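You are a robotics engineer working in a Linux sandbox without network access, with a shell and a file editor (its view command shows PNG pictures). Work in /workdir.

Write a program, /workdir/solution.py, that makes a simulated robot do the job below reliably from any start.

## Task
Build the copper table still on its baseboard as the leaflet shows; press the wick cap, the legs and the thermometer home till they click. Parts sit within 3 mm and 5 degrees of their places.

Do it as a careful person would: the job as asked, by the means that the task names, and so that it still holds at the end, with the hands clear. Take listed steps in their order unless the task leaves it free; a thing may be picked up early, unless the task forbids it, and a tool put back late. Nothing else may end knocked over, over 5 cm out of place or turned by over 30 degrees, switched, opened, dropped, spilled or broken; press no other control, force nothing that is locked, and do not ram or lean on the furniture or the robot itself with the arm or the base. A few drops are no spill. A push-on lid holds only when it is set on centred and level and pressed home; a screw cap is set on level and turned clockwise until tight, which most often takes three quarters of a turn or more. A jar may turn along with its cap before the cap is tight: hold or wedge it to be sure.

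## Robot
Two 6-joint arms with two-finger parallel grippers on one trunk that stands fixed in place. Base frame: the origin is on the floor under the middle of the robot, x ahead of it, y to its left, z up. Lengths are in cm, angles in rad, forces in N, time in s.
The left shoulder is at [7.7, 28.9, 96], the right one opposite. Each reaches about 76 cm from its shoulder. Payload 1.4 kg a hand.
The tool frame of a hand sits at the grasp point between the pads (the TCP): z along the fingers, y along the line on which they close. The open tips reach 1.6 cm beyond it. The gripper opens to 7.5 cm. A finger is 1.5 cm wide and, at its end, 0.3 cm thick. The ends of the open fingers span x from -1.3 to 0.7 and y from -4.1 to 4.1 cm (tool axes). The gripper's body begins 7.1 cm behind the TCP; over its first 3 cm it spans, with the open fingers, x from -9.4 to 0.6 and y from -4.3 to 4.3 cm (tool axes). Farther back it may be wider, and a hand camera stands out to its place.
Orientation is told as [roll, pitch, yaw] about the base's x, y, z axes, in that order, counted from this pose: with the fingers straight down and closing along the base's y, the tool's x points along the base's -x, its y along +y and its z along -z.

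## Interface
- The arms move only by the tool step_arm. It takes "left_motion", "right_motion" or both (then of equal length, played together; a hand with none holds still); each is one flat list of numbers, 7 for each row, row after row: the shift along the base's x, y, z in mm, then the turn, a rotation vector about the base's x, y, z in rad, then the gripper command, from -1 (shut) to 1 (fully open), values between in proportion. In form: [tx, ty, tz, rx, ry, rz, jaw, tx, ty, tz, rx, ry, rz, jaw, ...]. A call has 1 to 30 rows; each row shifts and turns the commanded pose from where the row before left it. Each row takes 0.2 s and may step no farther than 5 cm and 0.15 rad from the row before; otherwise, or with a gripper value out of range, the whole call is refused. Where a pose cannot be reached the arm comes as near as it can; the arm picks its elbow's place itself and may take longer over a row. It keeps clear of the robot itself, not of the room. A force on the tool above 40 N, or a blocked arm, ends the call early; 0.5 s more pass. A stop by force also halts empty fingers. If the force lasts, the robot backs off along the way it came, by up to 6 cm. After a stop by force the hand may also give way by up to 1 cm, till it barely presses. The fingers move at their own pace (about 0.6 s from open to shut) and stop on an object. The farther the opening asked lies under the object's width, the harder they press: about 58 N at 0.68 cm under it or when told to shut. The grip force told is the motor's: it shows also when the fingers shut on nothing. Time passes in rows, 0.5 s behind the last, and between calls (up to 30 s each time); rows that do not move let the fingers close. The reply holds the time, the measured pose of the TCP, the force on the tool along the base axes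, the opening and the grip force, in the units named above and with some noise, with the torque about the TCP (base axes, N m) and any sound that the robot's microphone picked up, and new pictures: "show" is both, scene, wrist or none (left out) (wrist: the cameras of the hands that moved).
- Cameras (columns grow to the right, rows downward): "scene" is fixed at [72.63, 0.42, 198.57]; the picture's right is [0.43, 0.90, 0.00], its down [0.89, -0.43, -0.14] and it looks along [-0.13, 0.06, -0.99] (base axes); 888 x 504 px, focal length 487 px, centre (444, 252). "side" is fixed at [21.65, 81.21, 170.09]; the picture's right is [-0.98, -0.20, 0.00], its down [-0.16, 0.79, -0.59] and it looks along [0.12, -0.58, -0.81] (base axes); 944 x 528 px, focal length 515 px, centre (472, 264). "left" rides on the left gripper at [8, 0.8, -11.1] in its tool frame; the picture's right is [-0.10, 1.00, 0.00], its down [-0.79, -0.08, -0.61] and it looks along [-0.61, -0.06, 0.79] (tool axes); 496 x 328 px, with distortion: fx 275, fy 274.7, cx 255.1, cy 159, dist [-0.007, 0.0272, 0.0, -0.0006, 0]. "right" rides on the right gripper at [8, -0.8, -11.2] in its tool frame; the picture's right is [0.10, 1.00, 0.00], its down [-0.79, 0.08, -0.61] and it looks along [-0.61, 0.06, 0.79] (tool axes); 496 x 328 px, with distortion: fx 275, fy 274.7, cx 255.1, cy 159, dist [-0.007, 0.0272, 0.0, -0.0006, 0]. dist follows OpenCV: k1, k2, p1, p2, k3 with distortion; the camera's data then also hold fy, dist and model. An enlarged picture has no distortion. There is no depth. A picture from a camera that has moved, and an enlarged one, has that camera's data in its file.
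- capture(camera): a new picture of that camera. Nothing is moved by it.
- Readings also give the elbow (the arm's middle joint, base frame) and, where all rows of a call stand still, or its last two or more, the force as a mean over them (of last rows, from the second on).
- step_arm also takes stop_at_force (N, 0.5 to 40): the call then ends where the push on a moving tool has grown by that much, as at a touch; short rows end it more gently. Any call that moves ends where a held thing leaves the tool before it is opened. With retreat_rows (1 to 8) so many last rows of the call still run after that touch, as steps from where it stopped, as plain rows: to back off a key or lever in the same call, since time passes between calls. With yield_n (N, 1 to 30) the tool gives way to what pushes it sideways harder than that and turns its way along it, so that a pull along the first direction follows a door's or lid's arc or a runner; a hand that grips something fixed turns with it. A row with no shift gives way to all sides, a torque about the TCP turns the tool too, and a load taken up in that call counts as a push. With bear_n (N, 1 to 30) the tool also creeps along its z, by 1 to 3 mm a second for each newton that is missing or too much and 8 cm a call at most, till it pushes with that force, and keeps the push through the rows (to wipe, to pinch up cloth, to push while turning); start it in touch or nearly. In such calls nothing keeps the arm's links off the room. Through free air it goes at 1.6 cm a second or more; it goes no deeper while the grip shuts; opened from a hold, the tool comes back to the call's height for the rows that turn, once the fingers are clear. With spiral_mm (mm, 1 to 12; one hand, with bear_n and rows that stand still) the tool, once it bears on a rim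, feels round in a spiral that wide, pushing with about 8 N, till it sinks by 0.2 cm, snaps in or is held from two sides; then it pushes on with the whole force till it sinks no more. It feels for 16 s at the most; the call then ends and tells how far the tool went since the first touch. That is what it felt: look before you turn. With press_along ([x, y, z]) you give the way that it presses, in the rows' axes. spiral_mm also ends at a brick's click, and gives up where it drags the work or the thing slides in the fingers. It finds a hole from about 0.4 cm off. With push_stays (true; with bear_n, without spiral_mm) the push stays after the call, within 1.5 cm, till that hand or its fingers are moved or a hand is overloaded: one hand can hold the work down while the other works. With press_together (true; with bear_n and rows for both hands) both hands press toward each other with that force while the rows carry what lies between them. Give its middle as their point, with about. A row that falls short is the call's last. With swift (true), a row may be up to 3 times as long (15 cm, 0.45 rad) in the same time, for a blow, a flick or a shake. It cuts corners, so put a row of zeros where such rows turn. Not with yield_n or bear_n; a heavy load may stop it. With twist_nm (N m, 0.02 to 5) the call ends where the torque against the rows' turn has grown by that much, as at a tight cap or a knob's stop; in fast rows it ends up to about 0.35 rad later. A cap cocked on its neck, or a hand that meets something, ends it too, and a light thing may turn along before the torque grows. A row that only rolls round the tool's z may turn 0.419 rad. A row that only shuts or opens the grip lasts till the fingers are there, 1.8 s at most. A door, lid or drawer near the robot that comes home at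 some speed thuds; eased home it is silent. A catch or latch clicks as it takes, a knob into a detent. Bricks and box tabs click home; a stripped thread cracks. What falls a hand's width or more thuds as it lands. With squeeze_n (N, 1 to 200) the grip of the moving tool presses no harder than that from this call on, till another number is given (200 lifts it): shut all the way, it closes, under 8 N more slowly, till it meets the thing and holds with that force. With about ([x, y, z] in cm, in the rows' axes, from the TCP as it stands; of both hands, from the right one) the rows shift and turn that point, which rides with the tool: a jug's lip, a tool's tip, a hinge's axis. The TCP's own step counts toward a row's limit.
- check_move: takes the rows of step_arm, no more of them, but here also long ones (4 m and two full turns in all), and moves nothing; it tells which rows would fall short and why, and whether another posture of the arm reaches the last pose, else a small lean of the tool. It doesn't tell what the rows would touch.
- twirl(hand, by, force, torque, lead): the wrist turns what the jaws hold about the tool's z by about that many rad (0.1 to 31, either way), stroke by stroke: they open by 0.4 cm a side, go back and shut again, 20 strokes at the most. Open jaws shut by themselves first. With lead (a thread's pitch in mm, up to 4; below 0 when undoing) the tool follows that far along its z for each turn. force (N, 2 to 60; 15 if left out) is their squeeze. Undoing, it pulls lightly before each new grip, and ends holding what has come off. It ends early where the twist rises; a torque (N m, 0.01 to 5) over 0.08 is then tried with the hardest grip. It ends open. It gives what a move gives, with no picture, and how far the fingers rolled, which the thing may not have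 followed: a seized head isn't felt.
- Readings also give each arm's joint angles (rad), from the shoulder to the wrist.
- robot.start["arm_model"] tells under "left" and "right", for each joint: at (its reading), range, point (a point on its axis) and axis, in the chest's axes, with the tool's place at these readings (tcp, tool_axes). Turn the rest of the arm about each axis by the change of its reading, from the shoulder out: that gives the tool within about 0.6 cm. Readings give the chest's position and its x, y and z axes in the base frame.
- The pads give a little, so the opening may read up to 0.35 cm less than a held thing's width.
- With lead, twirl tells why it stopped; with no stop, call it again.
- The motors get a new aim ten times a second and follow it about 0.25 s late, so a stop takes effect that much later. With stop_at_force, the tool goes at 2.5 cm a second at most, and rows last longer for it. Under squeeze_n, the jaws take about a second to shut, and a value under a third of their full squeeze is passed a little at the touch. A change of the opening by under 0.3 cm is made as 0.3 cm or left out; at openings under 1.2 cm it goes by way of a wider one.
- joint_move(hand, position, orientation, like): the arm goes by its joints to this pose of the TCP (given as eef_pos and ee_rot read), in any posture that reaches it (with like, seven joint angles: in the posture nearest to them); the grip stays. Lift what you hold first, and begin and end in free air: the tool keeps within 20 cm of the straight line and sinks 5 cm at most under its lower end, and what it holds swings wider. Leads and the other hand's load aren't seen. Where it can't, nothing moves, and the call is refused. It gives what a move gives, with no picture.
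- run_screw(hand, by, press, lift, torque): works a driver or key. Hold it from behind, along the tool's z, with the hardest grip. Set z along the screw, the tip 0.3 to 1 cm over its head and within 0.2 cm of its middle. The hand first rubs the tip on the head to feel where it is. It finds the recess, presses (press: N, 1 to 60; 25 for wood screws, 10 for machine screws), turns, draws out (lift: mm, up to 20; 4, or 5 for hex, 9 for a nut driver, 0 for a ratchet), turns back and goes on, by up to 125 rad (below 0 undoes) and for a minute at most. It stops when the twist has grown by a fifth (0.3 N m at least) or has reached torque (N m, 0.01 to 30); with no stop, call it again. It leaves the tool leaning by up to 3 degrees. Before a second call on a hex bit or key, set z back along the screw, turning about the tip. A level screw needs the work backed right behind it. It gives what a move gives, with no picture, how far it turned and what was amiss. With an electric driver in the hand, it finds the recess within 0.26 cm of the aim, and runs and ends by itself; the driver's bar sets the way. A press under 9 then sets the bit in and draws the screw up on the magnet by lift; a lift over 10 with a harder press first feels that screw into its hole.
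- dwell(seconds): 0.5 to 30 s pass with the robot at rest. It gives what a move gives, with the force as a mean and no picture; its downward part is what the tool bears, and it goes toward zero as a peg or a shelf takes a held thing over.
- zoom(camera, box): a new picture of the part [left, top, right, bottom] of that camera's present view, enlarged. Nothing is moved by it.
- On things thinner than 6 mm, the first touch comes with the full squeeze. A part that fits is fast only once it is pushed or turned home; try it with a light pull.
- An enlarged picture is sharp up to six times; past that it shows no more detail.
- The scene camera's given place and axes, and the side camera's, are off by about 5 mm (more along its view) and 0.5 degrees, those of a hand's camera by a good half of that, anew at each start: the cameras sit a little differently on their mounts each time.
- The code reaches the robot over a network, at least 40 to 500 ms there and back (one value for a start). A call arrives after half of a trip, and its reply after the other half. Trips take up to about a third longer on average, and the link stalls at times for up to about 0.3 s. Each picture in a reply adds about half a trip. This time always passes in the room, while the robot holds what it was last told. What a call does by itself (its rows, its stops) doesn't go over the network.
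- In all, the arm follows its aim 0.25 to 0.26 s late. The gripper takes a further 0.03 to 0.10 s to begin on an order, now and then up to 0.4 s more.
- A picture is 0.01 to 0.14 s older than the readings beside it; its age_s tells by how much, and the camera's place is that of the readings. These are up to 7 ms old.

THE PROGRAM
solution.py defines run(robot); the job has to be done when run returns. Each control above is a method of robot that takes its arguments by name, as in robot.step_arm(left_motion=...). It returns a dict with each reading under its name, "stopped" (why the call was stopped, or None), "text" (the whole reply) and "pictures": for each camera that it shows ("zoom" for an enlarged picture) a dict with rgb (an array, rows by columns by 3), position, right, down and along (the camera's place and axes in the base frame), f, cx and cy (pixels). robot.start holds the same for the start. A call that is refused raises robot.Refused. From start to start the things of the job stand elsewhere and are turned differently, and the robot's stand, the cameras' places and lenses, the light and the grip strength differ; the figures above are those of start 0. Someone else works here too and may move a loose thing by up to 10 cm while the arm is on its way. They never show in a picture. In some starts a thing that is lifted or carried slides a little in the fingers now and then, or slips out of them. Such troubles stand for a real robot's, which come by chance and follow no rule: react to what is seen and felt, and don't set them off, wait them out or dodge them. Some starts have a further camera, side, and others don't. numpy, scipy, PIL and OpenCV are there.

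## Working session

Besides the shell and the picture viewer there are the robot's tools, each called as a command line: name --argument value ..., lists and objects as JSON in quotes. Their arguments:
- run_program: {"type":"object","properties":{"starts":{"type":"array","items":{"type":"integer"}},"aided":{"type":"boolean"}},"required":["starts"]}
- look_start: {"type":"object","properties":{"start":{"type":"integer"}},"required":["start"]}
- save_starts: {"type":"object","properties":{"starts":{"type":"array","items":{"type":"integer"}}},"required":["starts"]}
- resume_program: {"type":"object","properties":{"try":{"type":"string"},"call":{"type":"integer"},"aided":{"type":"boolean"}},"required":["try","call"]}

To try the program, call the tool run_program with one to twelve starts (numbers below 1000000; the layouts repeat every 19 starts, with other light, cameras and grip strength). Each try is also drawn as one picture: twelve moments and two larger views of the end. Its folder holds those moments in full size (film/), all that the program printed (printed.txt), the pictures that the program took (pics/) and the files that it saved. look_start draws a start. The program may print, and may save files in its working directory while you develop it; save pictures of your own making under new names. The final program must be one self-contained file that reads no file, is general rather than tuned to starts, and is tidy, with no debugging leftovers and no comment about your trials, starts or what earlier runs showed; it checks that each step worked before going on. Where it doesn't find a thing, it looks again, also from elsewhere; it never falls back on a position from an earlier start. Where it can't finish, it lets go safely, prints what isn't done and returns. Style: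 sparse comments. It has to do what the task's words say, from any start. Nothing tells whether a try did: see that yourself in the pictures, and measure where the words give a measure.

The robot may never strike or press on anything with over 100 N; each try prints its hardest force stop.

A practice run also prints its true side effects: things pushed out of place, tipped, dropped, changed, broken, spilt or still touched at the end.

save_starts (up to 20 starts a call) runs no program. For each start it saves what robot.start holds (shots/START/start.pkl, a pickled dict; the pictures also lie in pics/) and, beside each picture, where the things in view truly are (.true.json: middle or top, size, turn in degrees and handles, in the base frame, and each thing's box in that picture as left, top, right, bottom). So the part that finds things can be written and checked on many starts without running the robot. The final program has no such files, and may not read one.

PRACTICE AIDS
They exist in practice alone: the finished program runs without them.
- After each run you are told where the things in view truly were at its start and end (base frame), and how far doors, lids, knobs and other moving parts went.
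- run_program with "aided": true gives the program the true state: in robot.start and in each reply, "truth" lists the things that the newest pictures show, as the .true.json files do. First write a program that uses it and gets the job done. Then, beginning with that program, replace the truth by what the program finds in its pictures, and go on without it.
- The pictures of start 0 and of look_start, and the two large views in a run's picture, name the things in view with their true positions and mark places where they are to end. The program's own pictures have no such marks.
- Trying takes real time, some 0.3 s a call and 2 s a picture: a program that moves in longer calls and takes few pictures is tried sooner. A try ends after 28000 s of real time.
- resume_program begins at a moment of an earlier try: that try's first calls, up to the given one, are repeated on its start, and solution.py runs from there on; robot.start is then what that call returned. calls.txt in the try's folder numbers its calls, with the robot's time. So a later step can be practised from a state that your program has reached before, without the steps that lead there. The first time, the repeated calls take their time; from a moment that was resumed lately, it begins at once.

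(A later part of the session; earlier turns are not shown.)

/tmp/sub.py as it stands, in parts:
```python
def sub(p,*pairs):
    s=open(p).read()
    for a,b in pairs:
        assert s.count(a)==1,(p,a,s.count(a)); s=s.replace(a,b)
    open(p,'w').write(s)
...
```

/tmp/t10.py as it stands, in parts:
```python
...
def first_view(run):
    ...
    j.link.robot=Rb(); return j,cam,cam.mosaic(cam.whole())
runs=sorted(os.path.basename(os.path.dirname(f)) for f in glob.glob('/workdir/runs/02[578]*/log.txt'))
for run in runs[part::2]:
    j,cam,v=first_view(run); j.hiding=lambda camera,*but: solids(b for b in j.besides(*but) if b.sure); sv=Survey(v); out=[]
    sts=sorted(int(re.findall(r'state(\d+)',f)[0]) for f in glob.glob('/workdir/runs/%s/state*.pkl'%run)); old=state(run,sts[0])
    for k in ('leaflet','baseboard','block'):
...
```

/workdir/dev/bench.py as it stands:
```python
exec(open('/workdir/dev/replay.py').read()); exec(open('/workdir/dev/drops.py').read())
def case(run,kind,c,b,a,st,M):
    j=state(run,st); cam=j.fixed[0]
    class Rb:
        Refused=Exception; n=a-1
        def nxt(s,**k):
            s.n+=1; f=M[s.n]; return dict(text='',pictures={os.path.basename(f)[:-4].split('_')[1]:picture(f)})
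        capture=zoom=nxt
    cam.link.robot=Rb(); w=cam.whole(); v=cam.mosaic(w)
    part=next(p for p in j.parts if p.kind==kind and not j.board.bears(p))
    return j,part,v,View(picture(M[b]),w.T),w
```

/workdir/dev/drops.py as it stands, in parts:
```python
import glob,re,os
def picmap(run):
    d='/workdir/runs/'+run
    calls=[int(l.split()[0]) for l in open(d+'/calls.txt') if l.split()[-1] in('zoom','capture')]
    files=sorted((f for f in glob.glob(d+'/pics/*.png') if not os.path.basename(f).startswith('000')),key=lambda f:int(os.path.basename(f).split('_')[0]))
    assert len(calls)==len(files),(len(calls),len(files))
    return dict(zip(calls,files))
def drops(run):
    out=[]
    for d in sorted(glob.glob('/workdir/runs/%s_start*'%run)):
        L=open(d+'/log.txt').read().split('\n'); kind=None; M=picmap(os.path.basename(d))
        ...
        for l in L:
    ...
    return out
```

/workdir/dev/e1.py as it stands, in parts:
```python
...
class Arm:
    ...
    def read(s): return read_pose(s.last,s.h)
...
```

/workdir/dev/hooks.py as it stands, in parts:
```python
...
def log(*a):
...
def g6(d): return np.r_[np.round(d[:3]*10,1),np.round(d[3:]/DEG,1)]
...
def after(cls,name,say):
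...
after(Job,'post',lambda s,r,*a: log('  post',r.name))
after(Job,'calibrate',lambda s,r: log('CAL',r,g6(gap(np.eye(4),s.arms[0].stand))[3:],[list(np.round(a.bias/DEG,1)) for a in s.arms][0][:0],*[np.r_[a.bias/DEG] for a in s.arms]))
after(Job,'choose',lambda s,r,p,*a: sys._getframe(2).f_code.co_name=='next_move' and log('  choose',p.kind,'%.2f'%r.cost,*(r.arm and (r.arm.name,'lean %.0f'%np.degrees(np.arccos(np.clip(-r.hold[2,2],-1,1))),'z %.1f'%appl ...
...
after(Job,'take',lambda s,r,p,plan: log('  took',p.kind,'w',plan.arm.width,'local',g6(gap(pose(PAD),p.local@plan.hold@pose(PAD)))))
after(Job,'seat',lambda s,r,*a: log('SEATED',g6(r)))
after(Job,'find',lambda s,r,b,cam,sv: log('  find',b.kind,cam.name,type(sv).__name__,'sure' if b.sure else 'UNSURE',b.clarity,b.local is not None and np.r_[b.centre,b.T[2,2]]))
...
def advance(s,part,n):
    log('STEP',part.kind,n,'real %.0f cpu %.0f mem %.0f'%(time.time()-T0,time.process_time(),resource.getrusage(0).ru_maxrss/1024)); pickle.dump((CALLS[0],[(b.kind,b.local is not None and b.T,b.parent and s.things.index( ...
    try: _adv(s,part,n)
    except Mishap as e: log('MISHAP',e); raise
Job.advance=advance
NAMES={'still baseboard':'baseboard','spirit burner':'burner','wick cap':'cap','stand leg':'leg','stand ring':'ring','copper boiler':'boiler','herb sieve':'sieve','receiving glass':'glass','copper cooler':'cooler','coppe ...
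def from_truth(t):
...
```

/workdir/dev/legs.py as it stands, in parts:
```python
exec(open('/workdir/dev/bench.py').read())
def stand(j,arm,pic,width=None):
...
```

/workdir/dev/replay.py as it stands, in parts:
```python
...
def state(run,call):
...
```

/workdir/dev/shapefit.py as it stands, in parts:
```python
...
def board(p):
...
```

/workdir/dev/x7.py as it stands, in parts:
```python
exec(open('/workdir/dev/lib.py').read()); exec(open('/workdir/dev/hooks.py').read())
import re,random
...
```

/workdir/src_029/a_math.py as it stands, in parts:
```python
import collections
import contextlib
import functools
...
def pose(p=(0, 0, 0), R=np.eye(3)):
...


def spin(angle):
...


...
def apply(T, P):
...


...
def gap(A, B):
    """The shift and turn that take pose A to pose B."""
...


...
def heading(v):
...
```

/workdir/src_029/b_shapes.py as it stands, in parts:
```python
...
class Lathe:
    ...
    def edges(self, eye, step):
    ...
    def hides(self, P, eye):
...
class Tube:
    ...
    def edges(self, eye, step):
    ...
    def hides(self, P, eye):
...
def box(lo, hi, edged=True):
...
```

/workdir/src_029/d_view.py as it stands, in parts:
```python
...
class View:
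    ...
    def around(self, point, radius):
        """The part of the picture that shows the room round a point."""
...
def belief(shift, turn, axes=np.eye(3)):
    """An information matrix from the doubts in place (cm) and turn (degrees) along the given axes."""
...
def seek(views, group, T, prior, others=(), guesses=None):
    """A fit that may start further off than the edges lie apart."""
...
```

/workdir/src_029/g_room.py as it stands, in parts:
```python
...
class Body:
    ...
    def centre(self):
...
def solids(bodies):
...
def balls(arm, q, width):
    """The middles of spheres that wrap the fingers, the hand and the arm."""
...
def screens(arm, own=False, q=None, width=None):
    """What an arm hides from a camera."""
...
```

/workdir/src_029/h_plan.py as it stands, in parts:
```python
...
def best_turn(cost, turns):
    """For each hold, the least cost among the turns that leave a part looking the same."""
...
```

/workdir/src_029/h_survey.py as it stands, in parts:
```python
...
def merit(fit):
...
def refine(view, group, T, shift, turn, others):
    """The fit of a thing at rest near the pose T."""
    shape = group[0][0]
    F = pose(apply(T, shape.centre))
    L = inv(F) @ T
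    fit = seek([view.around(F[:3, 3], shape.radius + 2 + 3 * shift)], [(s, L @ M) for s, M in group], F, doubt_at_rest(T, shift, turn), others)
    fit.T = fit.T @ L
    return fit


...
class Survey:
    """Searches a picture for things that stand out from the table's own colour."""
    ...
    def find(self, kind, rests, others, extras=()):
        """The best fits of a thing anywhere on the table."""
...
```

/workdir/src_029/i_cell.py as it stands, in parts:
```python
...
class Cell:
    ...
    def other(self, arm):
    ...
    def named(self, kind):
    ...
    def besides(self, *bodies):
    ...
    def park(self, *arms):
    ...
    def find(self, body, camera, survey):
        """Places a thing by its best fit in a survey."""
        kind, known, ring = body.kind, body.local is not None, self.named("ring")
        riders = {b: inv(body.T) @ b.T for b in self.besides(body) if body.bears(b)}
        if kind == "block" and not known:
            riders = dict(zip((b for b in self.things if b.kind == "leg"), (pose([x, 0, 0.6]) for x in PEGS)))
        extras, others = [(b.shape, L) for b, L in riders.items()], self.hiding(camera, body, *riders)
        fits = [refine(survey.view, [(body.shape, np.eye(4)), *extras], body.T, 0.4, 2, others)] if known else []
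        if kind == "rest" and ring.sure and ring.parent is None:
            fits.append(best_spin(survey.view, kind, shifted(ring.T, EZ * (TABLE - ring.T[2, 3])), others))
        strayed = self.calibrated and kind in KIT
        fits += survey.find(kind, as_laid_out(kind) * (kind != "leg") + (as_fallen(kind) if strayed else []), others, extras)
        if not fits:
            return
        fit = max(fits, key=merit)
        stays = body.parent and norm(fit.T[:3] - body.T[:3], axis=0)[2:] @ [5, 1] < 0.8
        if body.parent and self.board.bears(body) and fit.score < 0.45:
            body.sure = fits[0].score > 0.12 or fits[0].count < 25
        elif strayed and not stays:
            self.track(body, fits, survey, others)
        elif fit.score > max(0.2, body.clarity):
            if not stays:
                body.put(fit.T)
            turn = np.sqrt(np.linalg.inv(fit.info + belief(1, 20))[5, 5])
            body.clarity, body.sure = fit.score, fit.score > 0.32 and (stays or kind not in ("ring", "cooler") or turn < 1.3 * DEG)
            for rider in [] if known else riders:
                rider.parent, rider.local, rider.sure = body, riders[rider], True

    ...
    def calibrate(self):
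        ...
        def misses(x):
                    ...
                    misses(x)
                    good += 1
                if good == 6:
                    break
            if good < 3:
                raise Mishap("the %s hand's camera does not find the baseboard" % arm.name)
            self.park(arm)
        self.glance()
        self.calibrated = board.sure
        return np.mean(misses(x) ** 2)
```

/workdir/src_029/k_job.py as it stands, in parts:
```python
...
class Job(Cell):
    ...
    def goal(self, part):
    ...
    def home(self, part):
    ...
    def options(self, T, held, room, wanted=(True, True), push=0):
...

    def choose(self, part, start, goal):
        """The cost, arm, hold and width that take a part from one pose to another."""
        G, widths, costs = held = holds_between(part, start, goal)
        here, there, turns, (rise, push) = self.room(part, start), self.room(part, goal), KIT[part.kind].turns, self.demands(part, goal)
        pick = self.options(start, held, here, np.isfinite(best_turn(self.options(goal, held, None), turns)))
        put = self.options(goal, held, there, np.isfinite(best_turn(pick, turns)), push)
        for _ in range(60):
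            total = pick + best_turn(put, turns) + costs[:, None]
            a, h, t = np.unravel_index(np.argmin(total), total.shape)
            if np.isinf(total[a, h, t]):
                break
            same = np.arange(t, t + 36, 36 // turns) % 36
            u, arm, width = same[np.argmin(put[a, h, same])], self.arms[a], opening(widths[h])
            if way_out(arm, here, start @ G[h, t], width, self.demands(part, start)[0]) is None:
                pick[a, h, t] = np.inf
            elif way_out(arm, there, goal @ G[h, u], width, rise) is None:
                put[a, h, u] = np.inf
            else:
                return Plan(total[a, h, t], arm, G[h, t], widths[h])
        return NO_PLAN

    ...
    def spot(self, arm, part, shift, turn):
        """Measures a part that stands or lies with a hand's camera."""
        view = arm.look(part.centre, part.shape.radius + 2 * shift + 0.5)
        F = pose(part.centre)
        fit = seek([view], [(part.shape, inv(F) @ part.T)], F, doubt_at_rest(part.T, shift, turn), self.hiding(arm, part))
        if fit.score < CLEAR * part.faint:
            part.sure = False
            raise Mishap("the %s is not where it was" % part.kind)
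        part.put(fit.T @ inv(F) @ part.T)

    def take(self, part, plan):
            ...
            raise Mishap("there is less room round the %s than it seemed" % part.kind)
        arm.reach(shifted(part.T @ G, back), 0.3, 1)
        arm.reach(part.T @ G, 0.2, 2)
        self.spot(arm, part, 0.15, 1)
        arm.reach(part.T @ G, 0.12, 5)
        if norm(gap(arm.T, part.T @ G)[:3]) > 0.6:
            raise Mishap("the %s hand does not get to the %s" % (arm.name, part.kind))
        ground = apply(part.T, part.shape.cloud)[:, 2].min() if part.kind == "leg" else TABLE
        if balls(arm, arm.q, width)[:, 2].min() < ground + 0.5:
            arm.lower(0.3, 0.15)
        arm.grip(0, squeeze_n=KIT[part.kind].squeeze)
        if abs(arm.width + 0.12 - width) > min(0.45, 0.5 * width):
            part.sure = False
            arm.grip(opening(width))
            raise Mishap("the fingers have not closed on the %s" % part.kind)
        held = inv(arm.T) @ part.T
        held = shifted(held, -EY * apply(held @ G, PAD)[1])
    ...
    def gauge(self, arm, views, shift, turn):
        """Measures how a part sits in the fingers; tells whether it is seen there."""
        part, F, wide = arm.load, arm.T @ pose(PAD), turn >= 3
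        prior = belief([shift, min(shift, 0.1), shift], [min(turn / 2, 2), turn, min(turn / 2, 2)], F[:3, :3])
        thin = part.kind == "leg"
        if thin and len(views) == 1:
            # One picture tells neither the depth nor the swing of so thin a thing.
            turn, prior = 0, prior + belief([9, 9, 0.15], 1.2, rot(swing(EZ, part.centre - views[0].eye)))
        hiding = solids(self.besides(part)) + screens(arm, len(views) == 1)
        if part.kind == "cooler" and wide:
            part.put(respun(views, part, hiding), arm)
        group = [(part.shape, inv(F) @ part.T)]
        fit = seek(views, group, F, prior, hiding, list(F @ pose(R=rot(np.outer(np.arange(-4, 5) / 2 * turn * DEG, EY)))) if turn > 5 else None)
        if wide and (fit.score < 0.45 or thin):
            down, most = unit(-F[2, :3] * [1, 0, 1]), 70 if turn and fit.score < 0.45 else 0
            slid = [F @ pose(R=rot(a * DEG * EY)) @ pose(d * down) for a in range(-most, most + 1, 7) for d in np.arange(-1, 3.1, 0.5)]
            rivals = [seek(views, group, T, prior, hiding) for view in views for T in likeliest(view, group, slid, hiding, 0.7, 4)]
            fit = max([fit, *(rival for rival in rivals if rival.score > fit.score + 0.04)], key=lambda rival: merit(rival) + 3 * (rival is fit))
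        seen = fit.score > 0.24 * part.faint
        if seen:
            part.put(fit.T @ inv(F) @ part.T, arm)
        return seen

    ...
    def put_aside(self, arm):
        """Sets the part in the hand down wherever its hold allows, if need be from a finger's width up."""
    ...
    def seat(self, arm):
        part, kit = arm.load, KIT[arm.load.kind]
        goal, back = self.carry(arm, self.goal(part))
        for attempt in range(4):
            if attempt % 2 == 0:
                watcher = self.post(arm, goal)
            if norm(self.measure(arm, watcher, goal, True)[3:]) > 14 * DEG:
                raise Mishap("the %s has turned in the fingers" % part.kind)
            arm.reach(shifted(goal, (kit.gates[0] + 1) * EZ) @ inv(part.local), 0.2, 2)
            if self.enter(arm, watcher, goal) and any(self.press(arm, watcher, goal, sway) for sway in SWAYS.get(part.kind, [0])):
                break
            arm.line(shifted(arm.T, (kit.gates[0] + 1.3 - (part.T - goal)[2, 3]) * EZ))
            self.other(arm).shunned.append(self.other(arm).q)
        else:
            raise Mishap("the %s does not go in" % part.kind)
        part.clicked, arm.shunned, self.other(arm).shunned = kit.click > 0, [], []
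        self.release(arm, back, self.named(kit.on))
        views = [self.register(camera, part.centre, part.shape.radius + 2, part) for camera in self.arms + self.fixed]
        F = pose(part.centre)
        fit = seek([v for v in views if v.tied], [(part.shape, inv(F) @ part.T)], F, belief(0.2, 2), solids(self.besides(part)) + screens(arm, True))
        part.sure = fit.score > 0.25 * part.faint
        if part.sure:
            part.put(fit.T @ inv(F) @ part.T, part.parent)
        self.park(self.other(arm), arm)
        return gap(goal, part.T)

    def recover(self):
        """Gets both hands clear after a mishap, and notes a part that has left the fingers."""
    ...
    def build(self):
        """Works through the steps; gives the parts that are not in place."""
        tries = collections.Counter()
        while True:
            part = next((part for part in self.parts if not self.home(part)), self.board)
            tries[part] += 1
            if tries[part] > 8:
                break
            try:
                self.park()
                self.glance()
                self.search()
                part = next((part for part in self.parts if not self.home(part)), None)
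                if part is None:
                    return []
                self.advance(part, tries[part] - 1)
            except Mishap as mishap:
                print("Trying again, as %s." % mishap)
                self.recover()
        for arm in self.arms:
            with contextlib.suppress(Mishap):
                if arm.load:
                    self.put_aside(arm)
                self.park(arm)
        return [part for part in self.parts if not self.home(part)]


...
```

```bash
cd /workdir; cat > /tmp/e30.py <<'E'
exec(open('dev/sub.py').read())
sub('src/i_cell.py',
('''        elif fit.score > max(0.2, body.clarity):
            if not stays:''','''        elif fit.score > max(0.2, body.clarity):
            if body is self.board and fit.score > 0.4:
                # The baseboard stands flat on the table, so any height or tilt in the fit is the camera's error.
                move = pose([*fit.T[:2, 3], TABLE]) @ spin(heading(fit.T[:, 0])) @ inv(fit.T)
                fit.T, camera.drift, survey.view.T[:] = move @ fit.T, move @ camera.drift, move @ survey.view.T
            if not stays:'''))
sub('src/k_job.py',
('''            fit = max([fit, *(rival for rival in rivals if rival.score > fit.score + 0.04)], key=lambda rival: merit(rival) + 3 * (rival is fit))
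''','''            rivals = [rival for rival in rivals if rival.score > fit.score + 0.04 and (thin or rival.total > fit.total)]
            fit = max([fit, *rivals], key=lambda rival: merit(rival) + 3 * (rival is fit))
'''),
('''        if balls(arm, arm.q, width)[:, 2].min() < ground + 0.5:''','''        if width < 2.5 and balls(arm, arm.q, width)[:, 2].min() < ground + 0.5:'''),
('''            if tries[part] > 8:''','''            if tries[part] > 12:'''),
('''    def choose(self, part, start, goal):''','''    def unseen(self, part, T, hands):
        """For each tool pose, how much more of a part is hidden from the hand's camera than need be."""
        eyes, points = (hands @ self.arms[0].mount)[:, :3, 3], apply(T, part.shape.points)
        hidden = np.mean([np.any([shape.hides(To, eyes, p) for shape, To in solids(self.besides(part))], 0)
                          for p in points[::len(points) // 6]], 0)
        return np.maximum(hidden - hidden.min(initial=1) - 0.25, 0)

    def choose(self, part, start, goal):'''),
('''        put = self.options(goal, held, there, np.isfinite(best_turn(pick, turns)), push)
''','''        put, handy = self.options(goal, held, there, np.isfinite(best_turn(pick, turns)), push), np.isfinite(pick).any(0)
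        pick[:, handy] += 2 * self.unseen(part, start, start @ G[handy])
'''))
E
python3 /tmp/e30.py; cat > /tmp/t21.py <<'E'
import sys; sys.argv=['x']
exec(open('/workdir/dev/bench.py').read())
import time
for k,s in SHAPES.items(): print(k,len(s.points),end='; ')
print()
run='029_start77'; j=state(run,547); p=j.named('glass'); new=Job.unseen
for f in (lambda s,p,T,h:0*h[:,0,0]),new:
    Job.unseen=f; t=time.time(); r=j.choose(p,p.T,j.goal(p)); eye=(p.T@r.hold@r.arm.mount)[:3,3]; P=p.shape.edges(p.T,eye,0.2)[0]
    print(r.cost,r.arm.name,'seen',1-np.any([s.hides(T,P,eye) for s,T in solids(j.besides(p))],0).mean(),time.time()-t)
E
python3 /tmp/t21.py
```

```text
baseboard 1753; block 710; rest 408; leaflet 876; burner 163; cap 60; leg 66; ring 196; boiler 695; sieve 181; glass 137; cooler 333; coil 232; head 556; thermometer 63; 
1.06359838573982 right seen 0.20132743362831862 0.07546591758728027
1.9921698143112485 right seen 0.20132743362831862 0.10507988929748535
```

```bash
cd /workdir; sed -i 's/pick\[:, handy\] += 2 \* self.unseen/pick[:, handy] += 4 * self.unseen/' src/k_job.py; python3 /tmp/t21.py | tail -2; (python3 dev/fake.py 0 1 2 3 4 5 6 7 8 > /tmp/f1.txt 2>&1 &) ; python3 dev/fake.py 9 10 11 12 13 14 15 16 17 18 > /tmp/f2.txt 2>&1; sleep 5; cat /tmp/f1.txt /tmp/f2.txt
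```

```text
1.06359838573982 right seen 0.20132743362831862 0.07764673233032227
2.77795706511739 right seen 0.48008849557522126 0.10412073135375977
Traceback (most recent call last):
  File "/workdir/dev/fake.py", line 13, in <module>
    J=world(n); legs=[b for b in J.things if b.kind=='leg']; J.sockets=dict(zip(legs,THIRDS)); out=[]; t=time.time()
  File "/workdir/dev/fake.py", line 7, in world
    for k,T in pickle.load(open(f'/workdir/dev/sv_scene{n}.pkl','rb')):
                           ~~~~^^^^^^^^^^^^^^^^^^^^^^^^^^^^^^^^^^^^^^
FileNotFoundError: [Errno 2] No such file or directory: '/workdir/dev/sv_scene0.pkl'
Traceback (most recent call last):
  File "/workdir/dev/fake.py", line 13, in <module>
    J=world(n); legs=[b for b in J.things if b.kind=='leg']; J.sockets=dict(zip(legs,THIRDS)); out=[]; t=time.time()
  File "/workdir/dev/fake.py", line 7, in world
    for k,T in pickle.load(open(f'/workdir/dev/sv_scene{n}.pkl','rb')):
                           ~~~~^^^^^^^^^^^^^^^^^^^^^^^^^^^^^^^^^^^^^^
FileNotFoundError: [Errno 2] No such file or directory: '/workdir/dev/sv_scene9.pkl'
```

```bash
cd /workdir; cat > /tmp/t22.py <<'E'
import sys; half=int(sys.argv[1]); sys.argv=['x']
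exec(open('/workdir/dev/bench.py').read())
new=Job.unseen
for d in sorted(glob.glob('/workdir/runs/02[589]_*/log.txt'))[half::2]:
    run=d.split('/')[-2]; out=[]
    for c,kind in re.findall(r'\[(\d+) \d+s\] STEP (\w+) 0',open(d).read())[1:]:
        j=state(run,int(c)); p=next((p for p in j.parts if not j.home(p)),None)
        if p is None or p.kind!=kind or not j.sockets: continue
        rs=[]
        for f in (lambda s,p,T,h:0*h[:,0,0]),new:
            Job.unseen=f; r=j.choose(p,p.T,j.goal(p))
            if r.arm:
                eye=(p.T@r.hold@r.arm.mount)[:3,3]; P=p.shape.edges(p.T,eye,0.2)[0]
                rs.append((r.cost,1-np.any([s.hides(T,P,eye) for s,T in solids(j.besides(p))],0).mean()))
            else: rs.append((np.inf,0))
        if rs[0]!=rs[1] or 0<rs[0][1]<0.6: out.append('%s %.1f/%.2f->%.1f/%.2f'%(kind,*rs[0],*rs[1]))
    print(run,*out,flush=True)
E
(python3 /tmp/t22.py 0 > /tmp/f1.txt 2>&1 &) ; python3 /tmp/t22.py 1 > /tmp/f2.txt 2>&1; sleep 20; cat /tmp/f1.txt /tmp/f2.txt
```

```text
025_start42
025_start46
025_start49 leg 1.1/0.64->1.2/0.81
025_start54 leg 1.1/0.61->1.2/0.81
028_start64
028_start66 leg 1.1/0.53->1.1/0.75
028_start68 leg 1.1/0.63->1.2/0.81
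028_start70
029_start72
029_start74
029_start76 leg 1.7/0.59->1.7/0.59
029_start78
025_start45
025_start48
025_start52
025_start55
028_start65
028_start67
028_start69
028_start71
029_start73 leg 1.1/0.52->1.1/0.52
029_start75
029_start77 glass 1.1/0.20->2.8/0.48
029_start79
```

```bash
cd /workdir; cat > /tmp/t23.py <<'E'
src=open('/tmp/t10.py').read().split("runs=sorted")[0]; exec(src)
for run in ['029_start74','028_start68','028_start67','029_start77'][part::2]:
    j,cam,v=first_view(run); j.hiding=lambda camera,*but: solids(b for b in j.besides(*but) if b.sure); sv=Survey(v); out=[]
    sts=sorted(int(re.findall(r'state(\d+)',f)[0]) for f in glob.glob('/workdir/runs/%s/state*.pkl'%run)); old=state(run,sts[0])
    for b in j.things:
        if not b.sure:
            j.find(b,cam,sv); o=old.named(b.kind); out.append('%s %.2f/%.2f%s d%.1f z%.1f'%(b.kind[:4],b.clarity,o.clarity,'' if b.sure else '?',norm((b.centre-o.centre)[:2]) if b.local is not None and o.local is not None else 99,10*(apply(b.T,b.shape.cloud)[:,2].min()-74)))
    print(run,'; '.join(out),gap(np.eye(4),cam.drift)[3:]/DEG,flush=True)
E
(python3 /tmp/t23.py 0 > /tmp/f1.txt 2>&1 &) ; python3 /tmp/t23.py 1 > /tmp/f2.txt 2>&1; sleep 20; cat /tmp/f1.txt /tmp/f2.txt
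```

```text
029_start74 leaf 0.68/0.00 d0.0 z-6.0; base 0.66/0.00 d0.0 z2.0; bloc 0.62/0.00 d0.3 z-1.2; ring 0.65/0.00 d0.2 z13.0; boil 0.75/0.00 d0.1 z0.5; head 0.65/0.00 d0.2 z-3.1; cool 0.64/0.00 d0.3 z-0.8; siev 0.79/0.00 d0.1 z0.3; burn 0.71/0.00 d0.1 z-0.4; cap 0.72/0.00 d0.1 z-0.0; coil 0.60/0.00 d0.3 z-0.5; ther 0.54/0.00 d0.5 z-2.7; glas 0.46/0.00 d0.3 z-0.1; rest 0.28/0.00? d0.2 z-1.4 [ 0.07  0.1  -0.  ]
028_start67 leaf 0.81/0.00 d0.0 z0.9; base 0.68/0.00 d0.0 z2.0; bloc 0.59/0.00 d0.2 z0.1; ring 0.60/0.00 d0.1 z16.4; boil 0.57/0.00 d0.1 z0.7; head 0.64/0.00 d0.1 z-2.9; cool 0.54/0.00 d0.0 z1.0; siev 0.59/0.00 d0.1 z0.4; burn 0.75/0.00 d0.0 z-0.2; cap 0.76/0.00 d0.1 z-0.0; coil 0.57/0.00 d0.3 z0.3; ther 0.42/0.00 d0.4 z0.1; glas 0.39/0.00 d0.2 z-0.1; rest 0.45/0.00 d0.1 z0.1 [ 0.49  0.1  -0.  ]
028_start68 leaf 0.92/0.00 d0.0 z-2.8; base 0.79/0.00 d0.1 z2.0; bloc 0.67/0.00 d0.0 z0.1; ring 0.72/0.00 d0.1 z16.9; boil 0.70/0.00 d0.1 z0.2; head 0.72/0.00 d0.1 z-2.9; cool 0.65/0.00 d0.0 z0.1; siev 0.69/0.00 d0.2 z-0.0; burn 0.62/0.00 d0.0 z-0.1; cap 0.83/0.00 d0.0 z-0.0; coil 0.55/0.00 d0.0 z0.8; ther 0.45/0.00 d0.1 z0.2; glas 0.52/0.00 d0.0 z0.1; rest 0.54/0.00 d0.1 z-0.3 [-0.65 -0.05 -0.  ]
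029_start77 leaf 0.82/0.00 d0.0 z0.9; base 0.64/0.00 d0.0 z2.0; bloc 0.63/0.00 d0.1 z-0.8; ring 0.67/0.00 d0.0 z17.0; boil 0.61/0.00 d0.0 z0.8; head 0.64/0.00 d0.1 z-2.9; cool 0.59/0.00 d0.0 z-0.7; siev 0.57/0.00 d0.0 z0.3; burn 0.59/0.00 d0.0 z-0.2; cap 0.76/0.00 d0.0 z0.1; coil 0.64/0.00 d0.1 z0.5; ther 0.50/0.00 d0.2 z0.1; glas 0.37/0.00 d0.0 z0.0; rest 0.62/0.00 d0.0 z-0.1 [ 0.13  0.45 -0.  ]
```

```bash
cd /workdir; cat src/e_kin.py; cat dev/lib.py; cat > /tmp/e31.py <<'E'
exec(open('dev/sub.py').read())
sub('src/i_cell.py',('''        self.calibrated = board.sure
        return np.mean(misses(x) ** 2)
''','''        self.calibrated = board.sure
'''))
sub('src/k_job.py',('''        self.park(self.other(arm), arm)
        return gap(goal, part.T)
''','''        self.park(self.other(arm), arm)
'''),
('''            except Mishap as mishap:
                print("Trying again, as %s." % mishap)
                self.recover()
        for arm in self.arms:
            with contextlib.suppress(Mishap):
                if arm.load:
                    self.put_aside(arm)
                self.park(arm)
        return''','''            except Exception as setback:
                print("Trying again, as %s." % setback)
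                self.recover()
        for arm in 3 * self.arms:
            try:
                if arm.load:
                    self.put_aside(arm)
                self.park(arm)
            except Mishap:
                self.recover()
        return'''))
sub('src/a_math.py',('import collections\n','''"""Builds the copper table still on its baseboard, in the leaflet's order.

Each thing is found by fitting the outline of its shape to the pictures. A part is gripped, measured in the fingers,
lined up over its seat while the other hand's camera watches from the side, pressed home and checked.
"""
import collections
'''))
sub('dev/hooks.py',("after(Job,'seat',lambda s,r,*a: log('SEATED',g6(r)))","""_seat=Job.seat
def seat(s,arm):
    p=arm.load
    try: _seat(s,arm)
    except Mishap as e: log('  !! seat',e); raise
    d=gap(s.goal(p),p.T); log('SEATED',p.kind,np.round(d[:3]*10,1),np.degrees(np.arccos(min(1,p.T[2,2]))))
Job.seat=seat"""),
("log('CAL',r,","log('CAL',"),
("    except Mishap as e: log('MISHAP',e); raise\n","    except Mishap as e: log('MISHAP',e); raise\n    except Exception: log('MISHAP CRASH',traceback.format_exc()); raise\n"))
E
python3 /tmp/e31.py; cat > dev/final.sh <<'E'
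#!/bin/bash
cd /workdir; for f in src/*.py; do cat $f; [ $f != src/k_job.py ] && echo; done | python3 -c "
import sys,re
s=sys.stdin.read(); s=re.sub(r'\n{2,}(# -{20})',r'\n\n\n\1',s); open('/workdir/final.py','w').write(s.rstrip()+'\n')"
E
chmod +x dev/final.sh; dev/final.sh; wc final.py; cat > /tmp/unused.py <<'E'
import ast,re,collections
s=open('/workdir/final.py').read(); t=ast.parse(s)
words=collections.Counter(re.findall(r'[A-Za-z_]\w*',s))
for n in ast.walk(t):
    if isinstance(n,(ast.FunctionDef,ast.ClassDef)) and words[n.name]<2: print('unused def',n.name)
    if isinstance(n,ast.FunctionDef):
        st={x.id for x in ast.walk(n) if isinstance(x,ast.Name) and isinstance(x.ctx,ast.Store)}|{a.arg for a in n.args.args}
        ld={x.id for x in ast.walk(n) if isinstance(x,ast.Name) and isinstance(x.ctx,ast.Load)}
        if st-ld-{'_','self'}: print(n.name,'unused',st-ld-{'_','self'})
    if isinstance(n,ast.Attribute) and isinstance(n.ctx,ast.Store) and words[n.attr]<2: print('attr',n.attr)
for n in t.body:
    if isinstance(n,ast.Assign):
        for x in ast.walk(n.targets[0]):
            if isinstance(x,ast.Name) and words[x.id]<2: print('unused const',x.id)
print('long lines',sum(len(l)>140 for l in s.split('\n')),max(map(len,s.split('\n'))))
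print([l.strip() for l in s.split('\n') if '#' in l and '----' not in l])
E
python3 /tmp/unused.py
```

```text
# ---------------------------------------------------------------- the arms' geometry

HANDS = ("left", "right")
DOWN = np.diag([-1.0, 1, -1])
ROOT = {"left": np.array([6.0, 30, 96]), "right": np.array([6.0, -30, 96])}
UPPER, FORE, CRANK, WRIST, SHOULDER = 26.4, 25.224, 0.2402, 7.4, 2.0
TIP, PAD = np.array([4.4, 0, 16.61]), np.array([0, 0, 0.6])
LOW = np.array([-2.5, -1.53, 0.04, -1.535, -1.535, -2.059])
HIGH = np.array([2.5, 2.05, 3.05, 1.535, 1.535, 2.059])


def tool(yaw, lean=0.0, roll=0.0):
    """Tool axes: the camera looks toward `yaw`, and the fingers lean forward from straight down."""
    yaw, lean, roll = np.broadcast_arrays(yaw, lean, roll)
    return Rotation.from_euler("xyz", np.stack([roll, -lean, yaw], -1)).as_matrix() @ DOWN


def chain(hand, q):
    """The tool's pose, and a point on each joint's axis with that axis."""
    h, a, b, c, t, r = np.moveaxis(np.asarray(q, float), -1, 0)[..., None]
    out, side = np.cos(h) * EX + np.sin(h) * EY, np.cos(h) * EY - np.sin(h) * EX
    ray = lambda angle: out * np.sin(angle) + EZ * np.cos(angle)
    shoulder = ROOT[hand] + SHOULDER * out
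    elbow = shoulder + UPPER * ray(a)
    wrist = elbow + FORE * ray(a + b - CRANK)
    d, up = ray(a + b + c), ray(a + b + c - np.pi / 2)
    centre = wrist + WRIST * d
    z, y = d * np.cos(t) + side * np.sin(t), side * np.cos(t) - d * np.sin(t)
    x = y * np.sin(r) - up * np.cos(r)
    R = np.stack([x, np.cross(z, x), z], -1)
    points = np.stack([ROOT[hand] + 0 * out, shoulder, elbow, wrist, centre, centre], -2)
    return pose(centre + R @ TIP, R), points, np.stack([EZ + 0 * out, side, side, side, up, z], -2)


def forward(hand, q):
    return chain(hand, q)[0]


def rates(hand, q, point):
    """The shift of a point of the tool, and the tool's turn, for each joint's turn."""
    T, joints, axes = chain(hand, q)
    return np.concatenate([np.cross(axes, (T[..., :3, :3] @ point + T[..., :3, 3])[..., None, :] - joints), axes], -1)


def inverse(hand, T):
    """Joint angles for tool poses, and how far (rad) they stay from the limits; below 0 is out of reach."""
    x, z = T[..., :3, 0], T[..., :3, 2]
    dot = lambda u, v: (u * v).sum(-1)
    C = T[..., :3, 3] - T[..., :3, :3] @ TIP - ROOT[hand]
    h = heading(C)
    out, side = np.stack([np.cos(h), np.sin(h), 0 * h], -1), np.stack([-np.sin(h), np.cos(h), 0 * h], -1)
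    t = np.arcsin(np.clip(dot(z, side), -1, 1))
    pitch = np.arctan2(dot(z, out), z[..., 2]) % (2 * np.pi)
    u, w = dot(C, out) - SHOULDER - WRIST * np.sin(pitch), C[..., 2] - WRIST * np.cos(pitch)
    span = np.hypot(u, w)
    bend = np.arccos(np.clip((span ** 2 - UPPER ** 2 - FORE ** 2) / (2 * UPPER * FORE), -1, 1))
    a = np.arctan2(u, w) - np.arctan2(FORE * np.sin(bend), UPPER + FORE * np.cos(bend))
    up = EZ * np.sin(pitch)[..., None] - out * np.cos(pitch)[..., None]
    r = np.arctan2(dot(x, np.cross(up, z)), -dot(x, up))
    q = np.stack([h, a, bend + CRANK, pitch - a - bend - CRANK, t, r], -1)
    slack = np.minimum(np.minimum(q - LOW, HIGH - q).min(-1), (UPPER + FORE - 0.3 - span) / 12)
    return q, np.minimum(slack, (dot(C, out) - 8) / 20)


def read_pose(reply, hand):
    return pose(reply[hand + "_eef_pos"], Rotation.from_euler("xyz", reply[hand + "_ee_rot"]).as_matrix() @ DOWN)

import glob,sys,pickle,json,time
for _f in sorted(glob.glob('/workdir/src/*.py')): exec(compile(open(_f).read(),_f,'exec'))
sys.path.insert(0,'/workdir/dev')
from mont import tile,save
np.set_printoptions(precision=2,suppress=True,linewidth=170)
def draw(view,items,col=(0,255,255),img=None,k=1,others=(),spacing=5):
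    img=cv2.resize(view.rgb,None,fx=k,fy=k,interpolation=cv2.INTER_CUBIC) if img is None else img
    for i,(sh,T) in enumerate(items):
        P,uv,n=view.outline(sh,T,[o for j,o in enumerate(items) if j!=i]+list(others),spacing=spacing)
        for p in uv: cv2.circle(img,tuple((((p+.5)*k-.5)*16).round().astype(int)),10,col,-1,cv2.LINE_AA,4)
    return img
  2065  14172 107133 final.py
surface unused {'n'}
edges unused {'eye'}
placed unused {'given'}
known unused {'others'}
spots unused {'radius'}
stands_out unused {'known'}
long lines 7 149
['# For each joint: the dead band of its friction and the slack of its gears (rad), and its stiffness (N m / rad).', '# Spheres along the arm: between which two points of its skeleton, how far along, and their radius.', '# on, at: its seat; gates: the heights over the seat at which it enters something; play: how far aside it may be then;', '# turns: in how many turned ways it fits (36 for round parts); click: the push (N) to allow for;', '# pads: (height on its axis, width there, cost) of the places to grip it', '# Further pads for a part that has fallen over, each with its distance from the axis.', '# A tight part is pressed straight first, then rocked by so many degrees.', '# What lies flat on the table is pinched with the very corners of the fingertips.', '# A lying leg may be met aslant: the closing fingers swing it round.', '# For each thing, the plainest first: a point in its thickest part, and a radius that it covers there from any side.', "# The baseboard stands flat on the table, so any height or tilt in the fit is the camera's error.", '# One picture tells neither the depth nor the swing of so thin a thing.', "# The hand's own camera tells little along its line of sight."]
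```

```bash
cd /workdir; awk 'length>140{print FILENAME": "$0}' src/*.py; grep -n "for p, d, n in zip" src/b_shapes.py
```

```text
src/c_parts.py:     "rest": Shape(box((-4.3, -4.3, 0), (4.3, 4.3, 0.55)), box((-4.3, -4.3, 0.55), (-3.2, 4.3, 1.8)), box((3.2, -4.3, 0.55), (4.3, 4.3, 1.8))),
src/c_parts.py:                   Tube([(0.8, 0, 7.9), (3.73, 0, 9.05), (7.2, 0, 9.2), (10.71, 0, 7.41), (12.64, 0, 4.7), (13, 0, 3.15), (13, 0, 0)], 0.457)),
src/c_parts.py:     "thermometer": Shape(Lathe([(0, 0), (0.1, 0), (0.233, 0.4), (0.233, 3.67), (0.69, 3.67), (0.69, 4.47), (1.8, 4.47), (1.8, 5.5), (0, 5.5)])),
src/h_survey.py:     fit = seek([view.around(F[:3, 3], shape.radius + 2 + 3 * shift)], [(s, L @ M) for s, M in group], F, doubt_at_rest(T, shift, turn), others)
src/i_cell.py:         for body in sorted((b for b in self.besides() if b.sure and not b.clicked and not isinstance(b.parent, Arm)), key=lambda b: b.centre[1]):
src/k_job.py:         fit = seek(views, group, F, prior, hiding, list(F @ pose(R=rot(np.outer(np.arange(-4, 5) / 2 * turn * DEG, EY)))) if turn > 5 else None)
src/k_job.py:         fit = seek([v for v in views if v.tied], [(part.shape, inv(F) @ part.T)], F, belief(0.2, 2), solids(self.besides(part)) + screens(arm, True))
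62:        for p, d, n in zip(self.rz, self.d, self.n):
```

```bash
cd /workdir; cat > /tmp/e32.py <<'E'
exec(open('dev/sub.py').read())
sub('src/b_shapes.py',("for p, d, n in zip(self.rz, self.d, self.n):","for p, d in zip(self.rz, self.d):"))
sub('src/c_parts.py',
("box((-4.3, -4.3, 0.55), (-3.2, 4.3, 1.8)), box(","box((-4.3, -4.3, 0.55), (-3.2, 4.3, 1.8)),\n                  box("),
("(12.64, 0, 4.7), (13, 0, 3.15), (13, 0, 0)], 0.457)","(12.64, 0, 4.7), (13, 0, 3.15),\n                        (13, 0, 0)], 0.457)"),
("(0.69, 4.47), (1.8, 4.47), (1.8, 5.5), (0, 5.5)]","(0.69, 4.47), (1.8, 4.47),\n                                (1.8, 5.5), (0, 5.5)]"))
sub('src/h_survey.py',
('''    L = inv(F) @ T
    fit = seek([view.around(F[:3, 3], shape.radius + 2 + 3 * shift)], [(s''','''    L, near = inv(F) @ T, view.around(F[:3, 3], shape.radius + 2 + 3 * shift)
    fit = seek([near], [(s'''))
sub('src/i_cell.py',
('''        for body in sorted((b for b in self.besides() if b.sure and not b.clicked and not isinstance(b.parent, Arm)), key=lambda b: b.centre[1]):
''','''        loose = [body for body in self.besides() if body.sure and not body.clicked and not isinstance(body.parent, Arm)]
        for body in sorted(loose, key=lambda body: body.centre[1]):
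'''))
sub('src/k_job.py',
('''        fit = seek(views, group, F, prior, hiding, list(F @ pose(R=rot(np.outer(np.arange(-4, 5) / 2 * turn * DEG, EY)))) if turn > 5 else None)
''','''        swung = list(F @ pose(R=rot(np.outer(np.arange(-4, 5) / 2 * turn * DEG, EY)))) if turn > 5 else None
        fit = seek(views, group, F, prior, hiding, swung)
'''),
('''        F = pose(part.centre)
        fit = seek([v for v in views if v.tied], [(part.shape, inv(F) @ part.T)], F, belief(0.2, 2), solids(self.besides(part)) + screens(arm, True))
''','''        F, hiding = pose(part.centre), solids(self.besides(part)) + screens(arm, True)
        fit = seek([view for view in views if view.tied], [(part.shape, inv(F) @ part.T)], F, belief(0.2, 2), hiding)
'''))
E
python3 /tmp/e32.py; dev/final.sh; python3 /tmp/unused.py | head -7; python3 /tmp/t21.py | tail -1; cp -r src src_030; cat solution.py; df -h /workdir | tail -1
```

```text
edges unused {'eye'}
placed unused {'given'}
known unused {'others'}
spots unused {'radius'}
stands_out unused {'known'}
long lines 0 140
['# For each joint: the dead band of its friction and the slack of its gears (rad), and its stiffness (N m / rad).', '# Spheres along the arm: between which two points of its skeleton, how far along, and their radius.', '# on, at: its seat; gates: the heights over the seat at which it enters something; play: how far aside it may be then;', '# turns: in how many turned ways it fits (36 for round parts); click: the push (N) to allow for;', '# pads: (height on its axis, width there, cost) of the places to grip it', '# Further pads for a part that has fallen over, each with its distance from the axis.', '# A tight part is pressed straight first, then rocked by so many degrees.', '# What lies flat on the table is pinched with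 the very corners of the fingertips.', '# A lying leg may be met aslant: the closing fingers swing it round.', '# For each thing, the plainest first: a point in its thickest part, and a radius that it covers there from any side.', "# The baseboard stands flat on the table, so any height or tilt in the fit is the camera's error.", '# One picture tells neither the depth nor the swing of so thin a thing.', "# The hand's own camera tells little along its line of sight."]
2.77795706511739 right seen 0.48008849557522126 0.10734939575195312
exec(open('/workdir/dev/x5.py').read())
/dev/vda        252G   12G   70G  15% /
```

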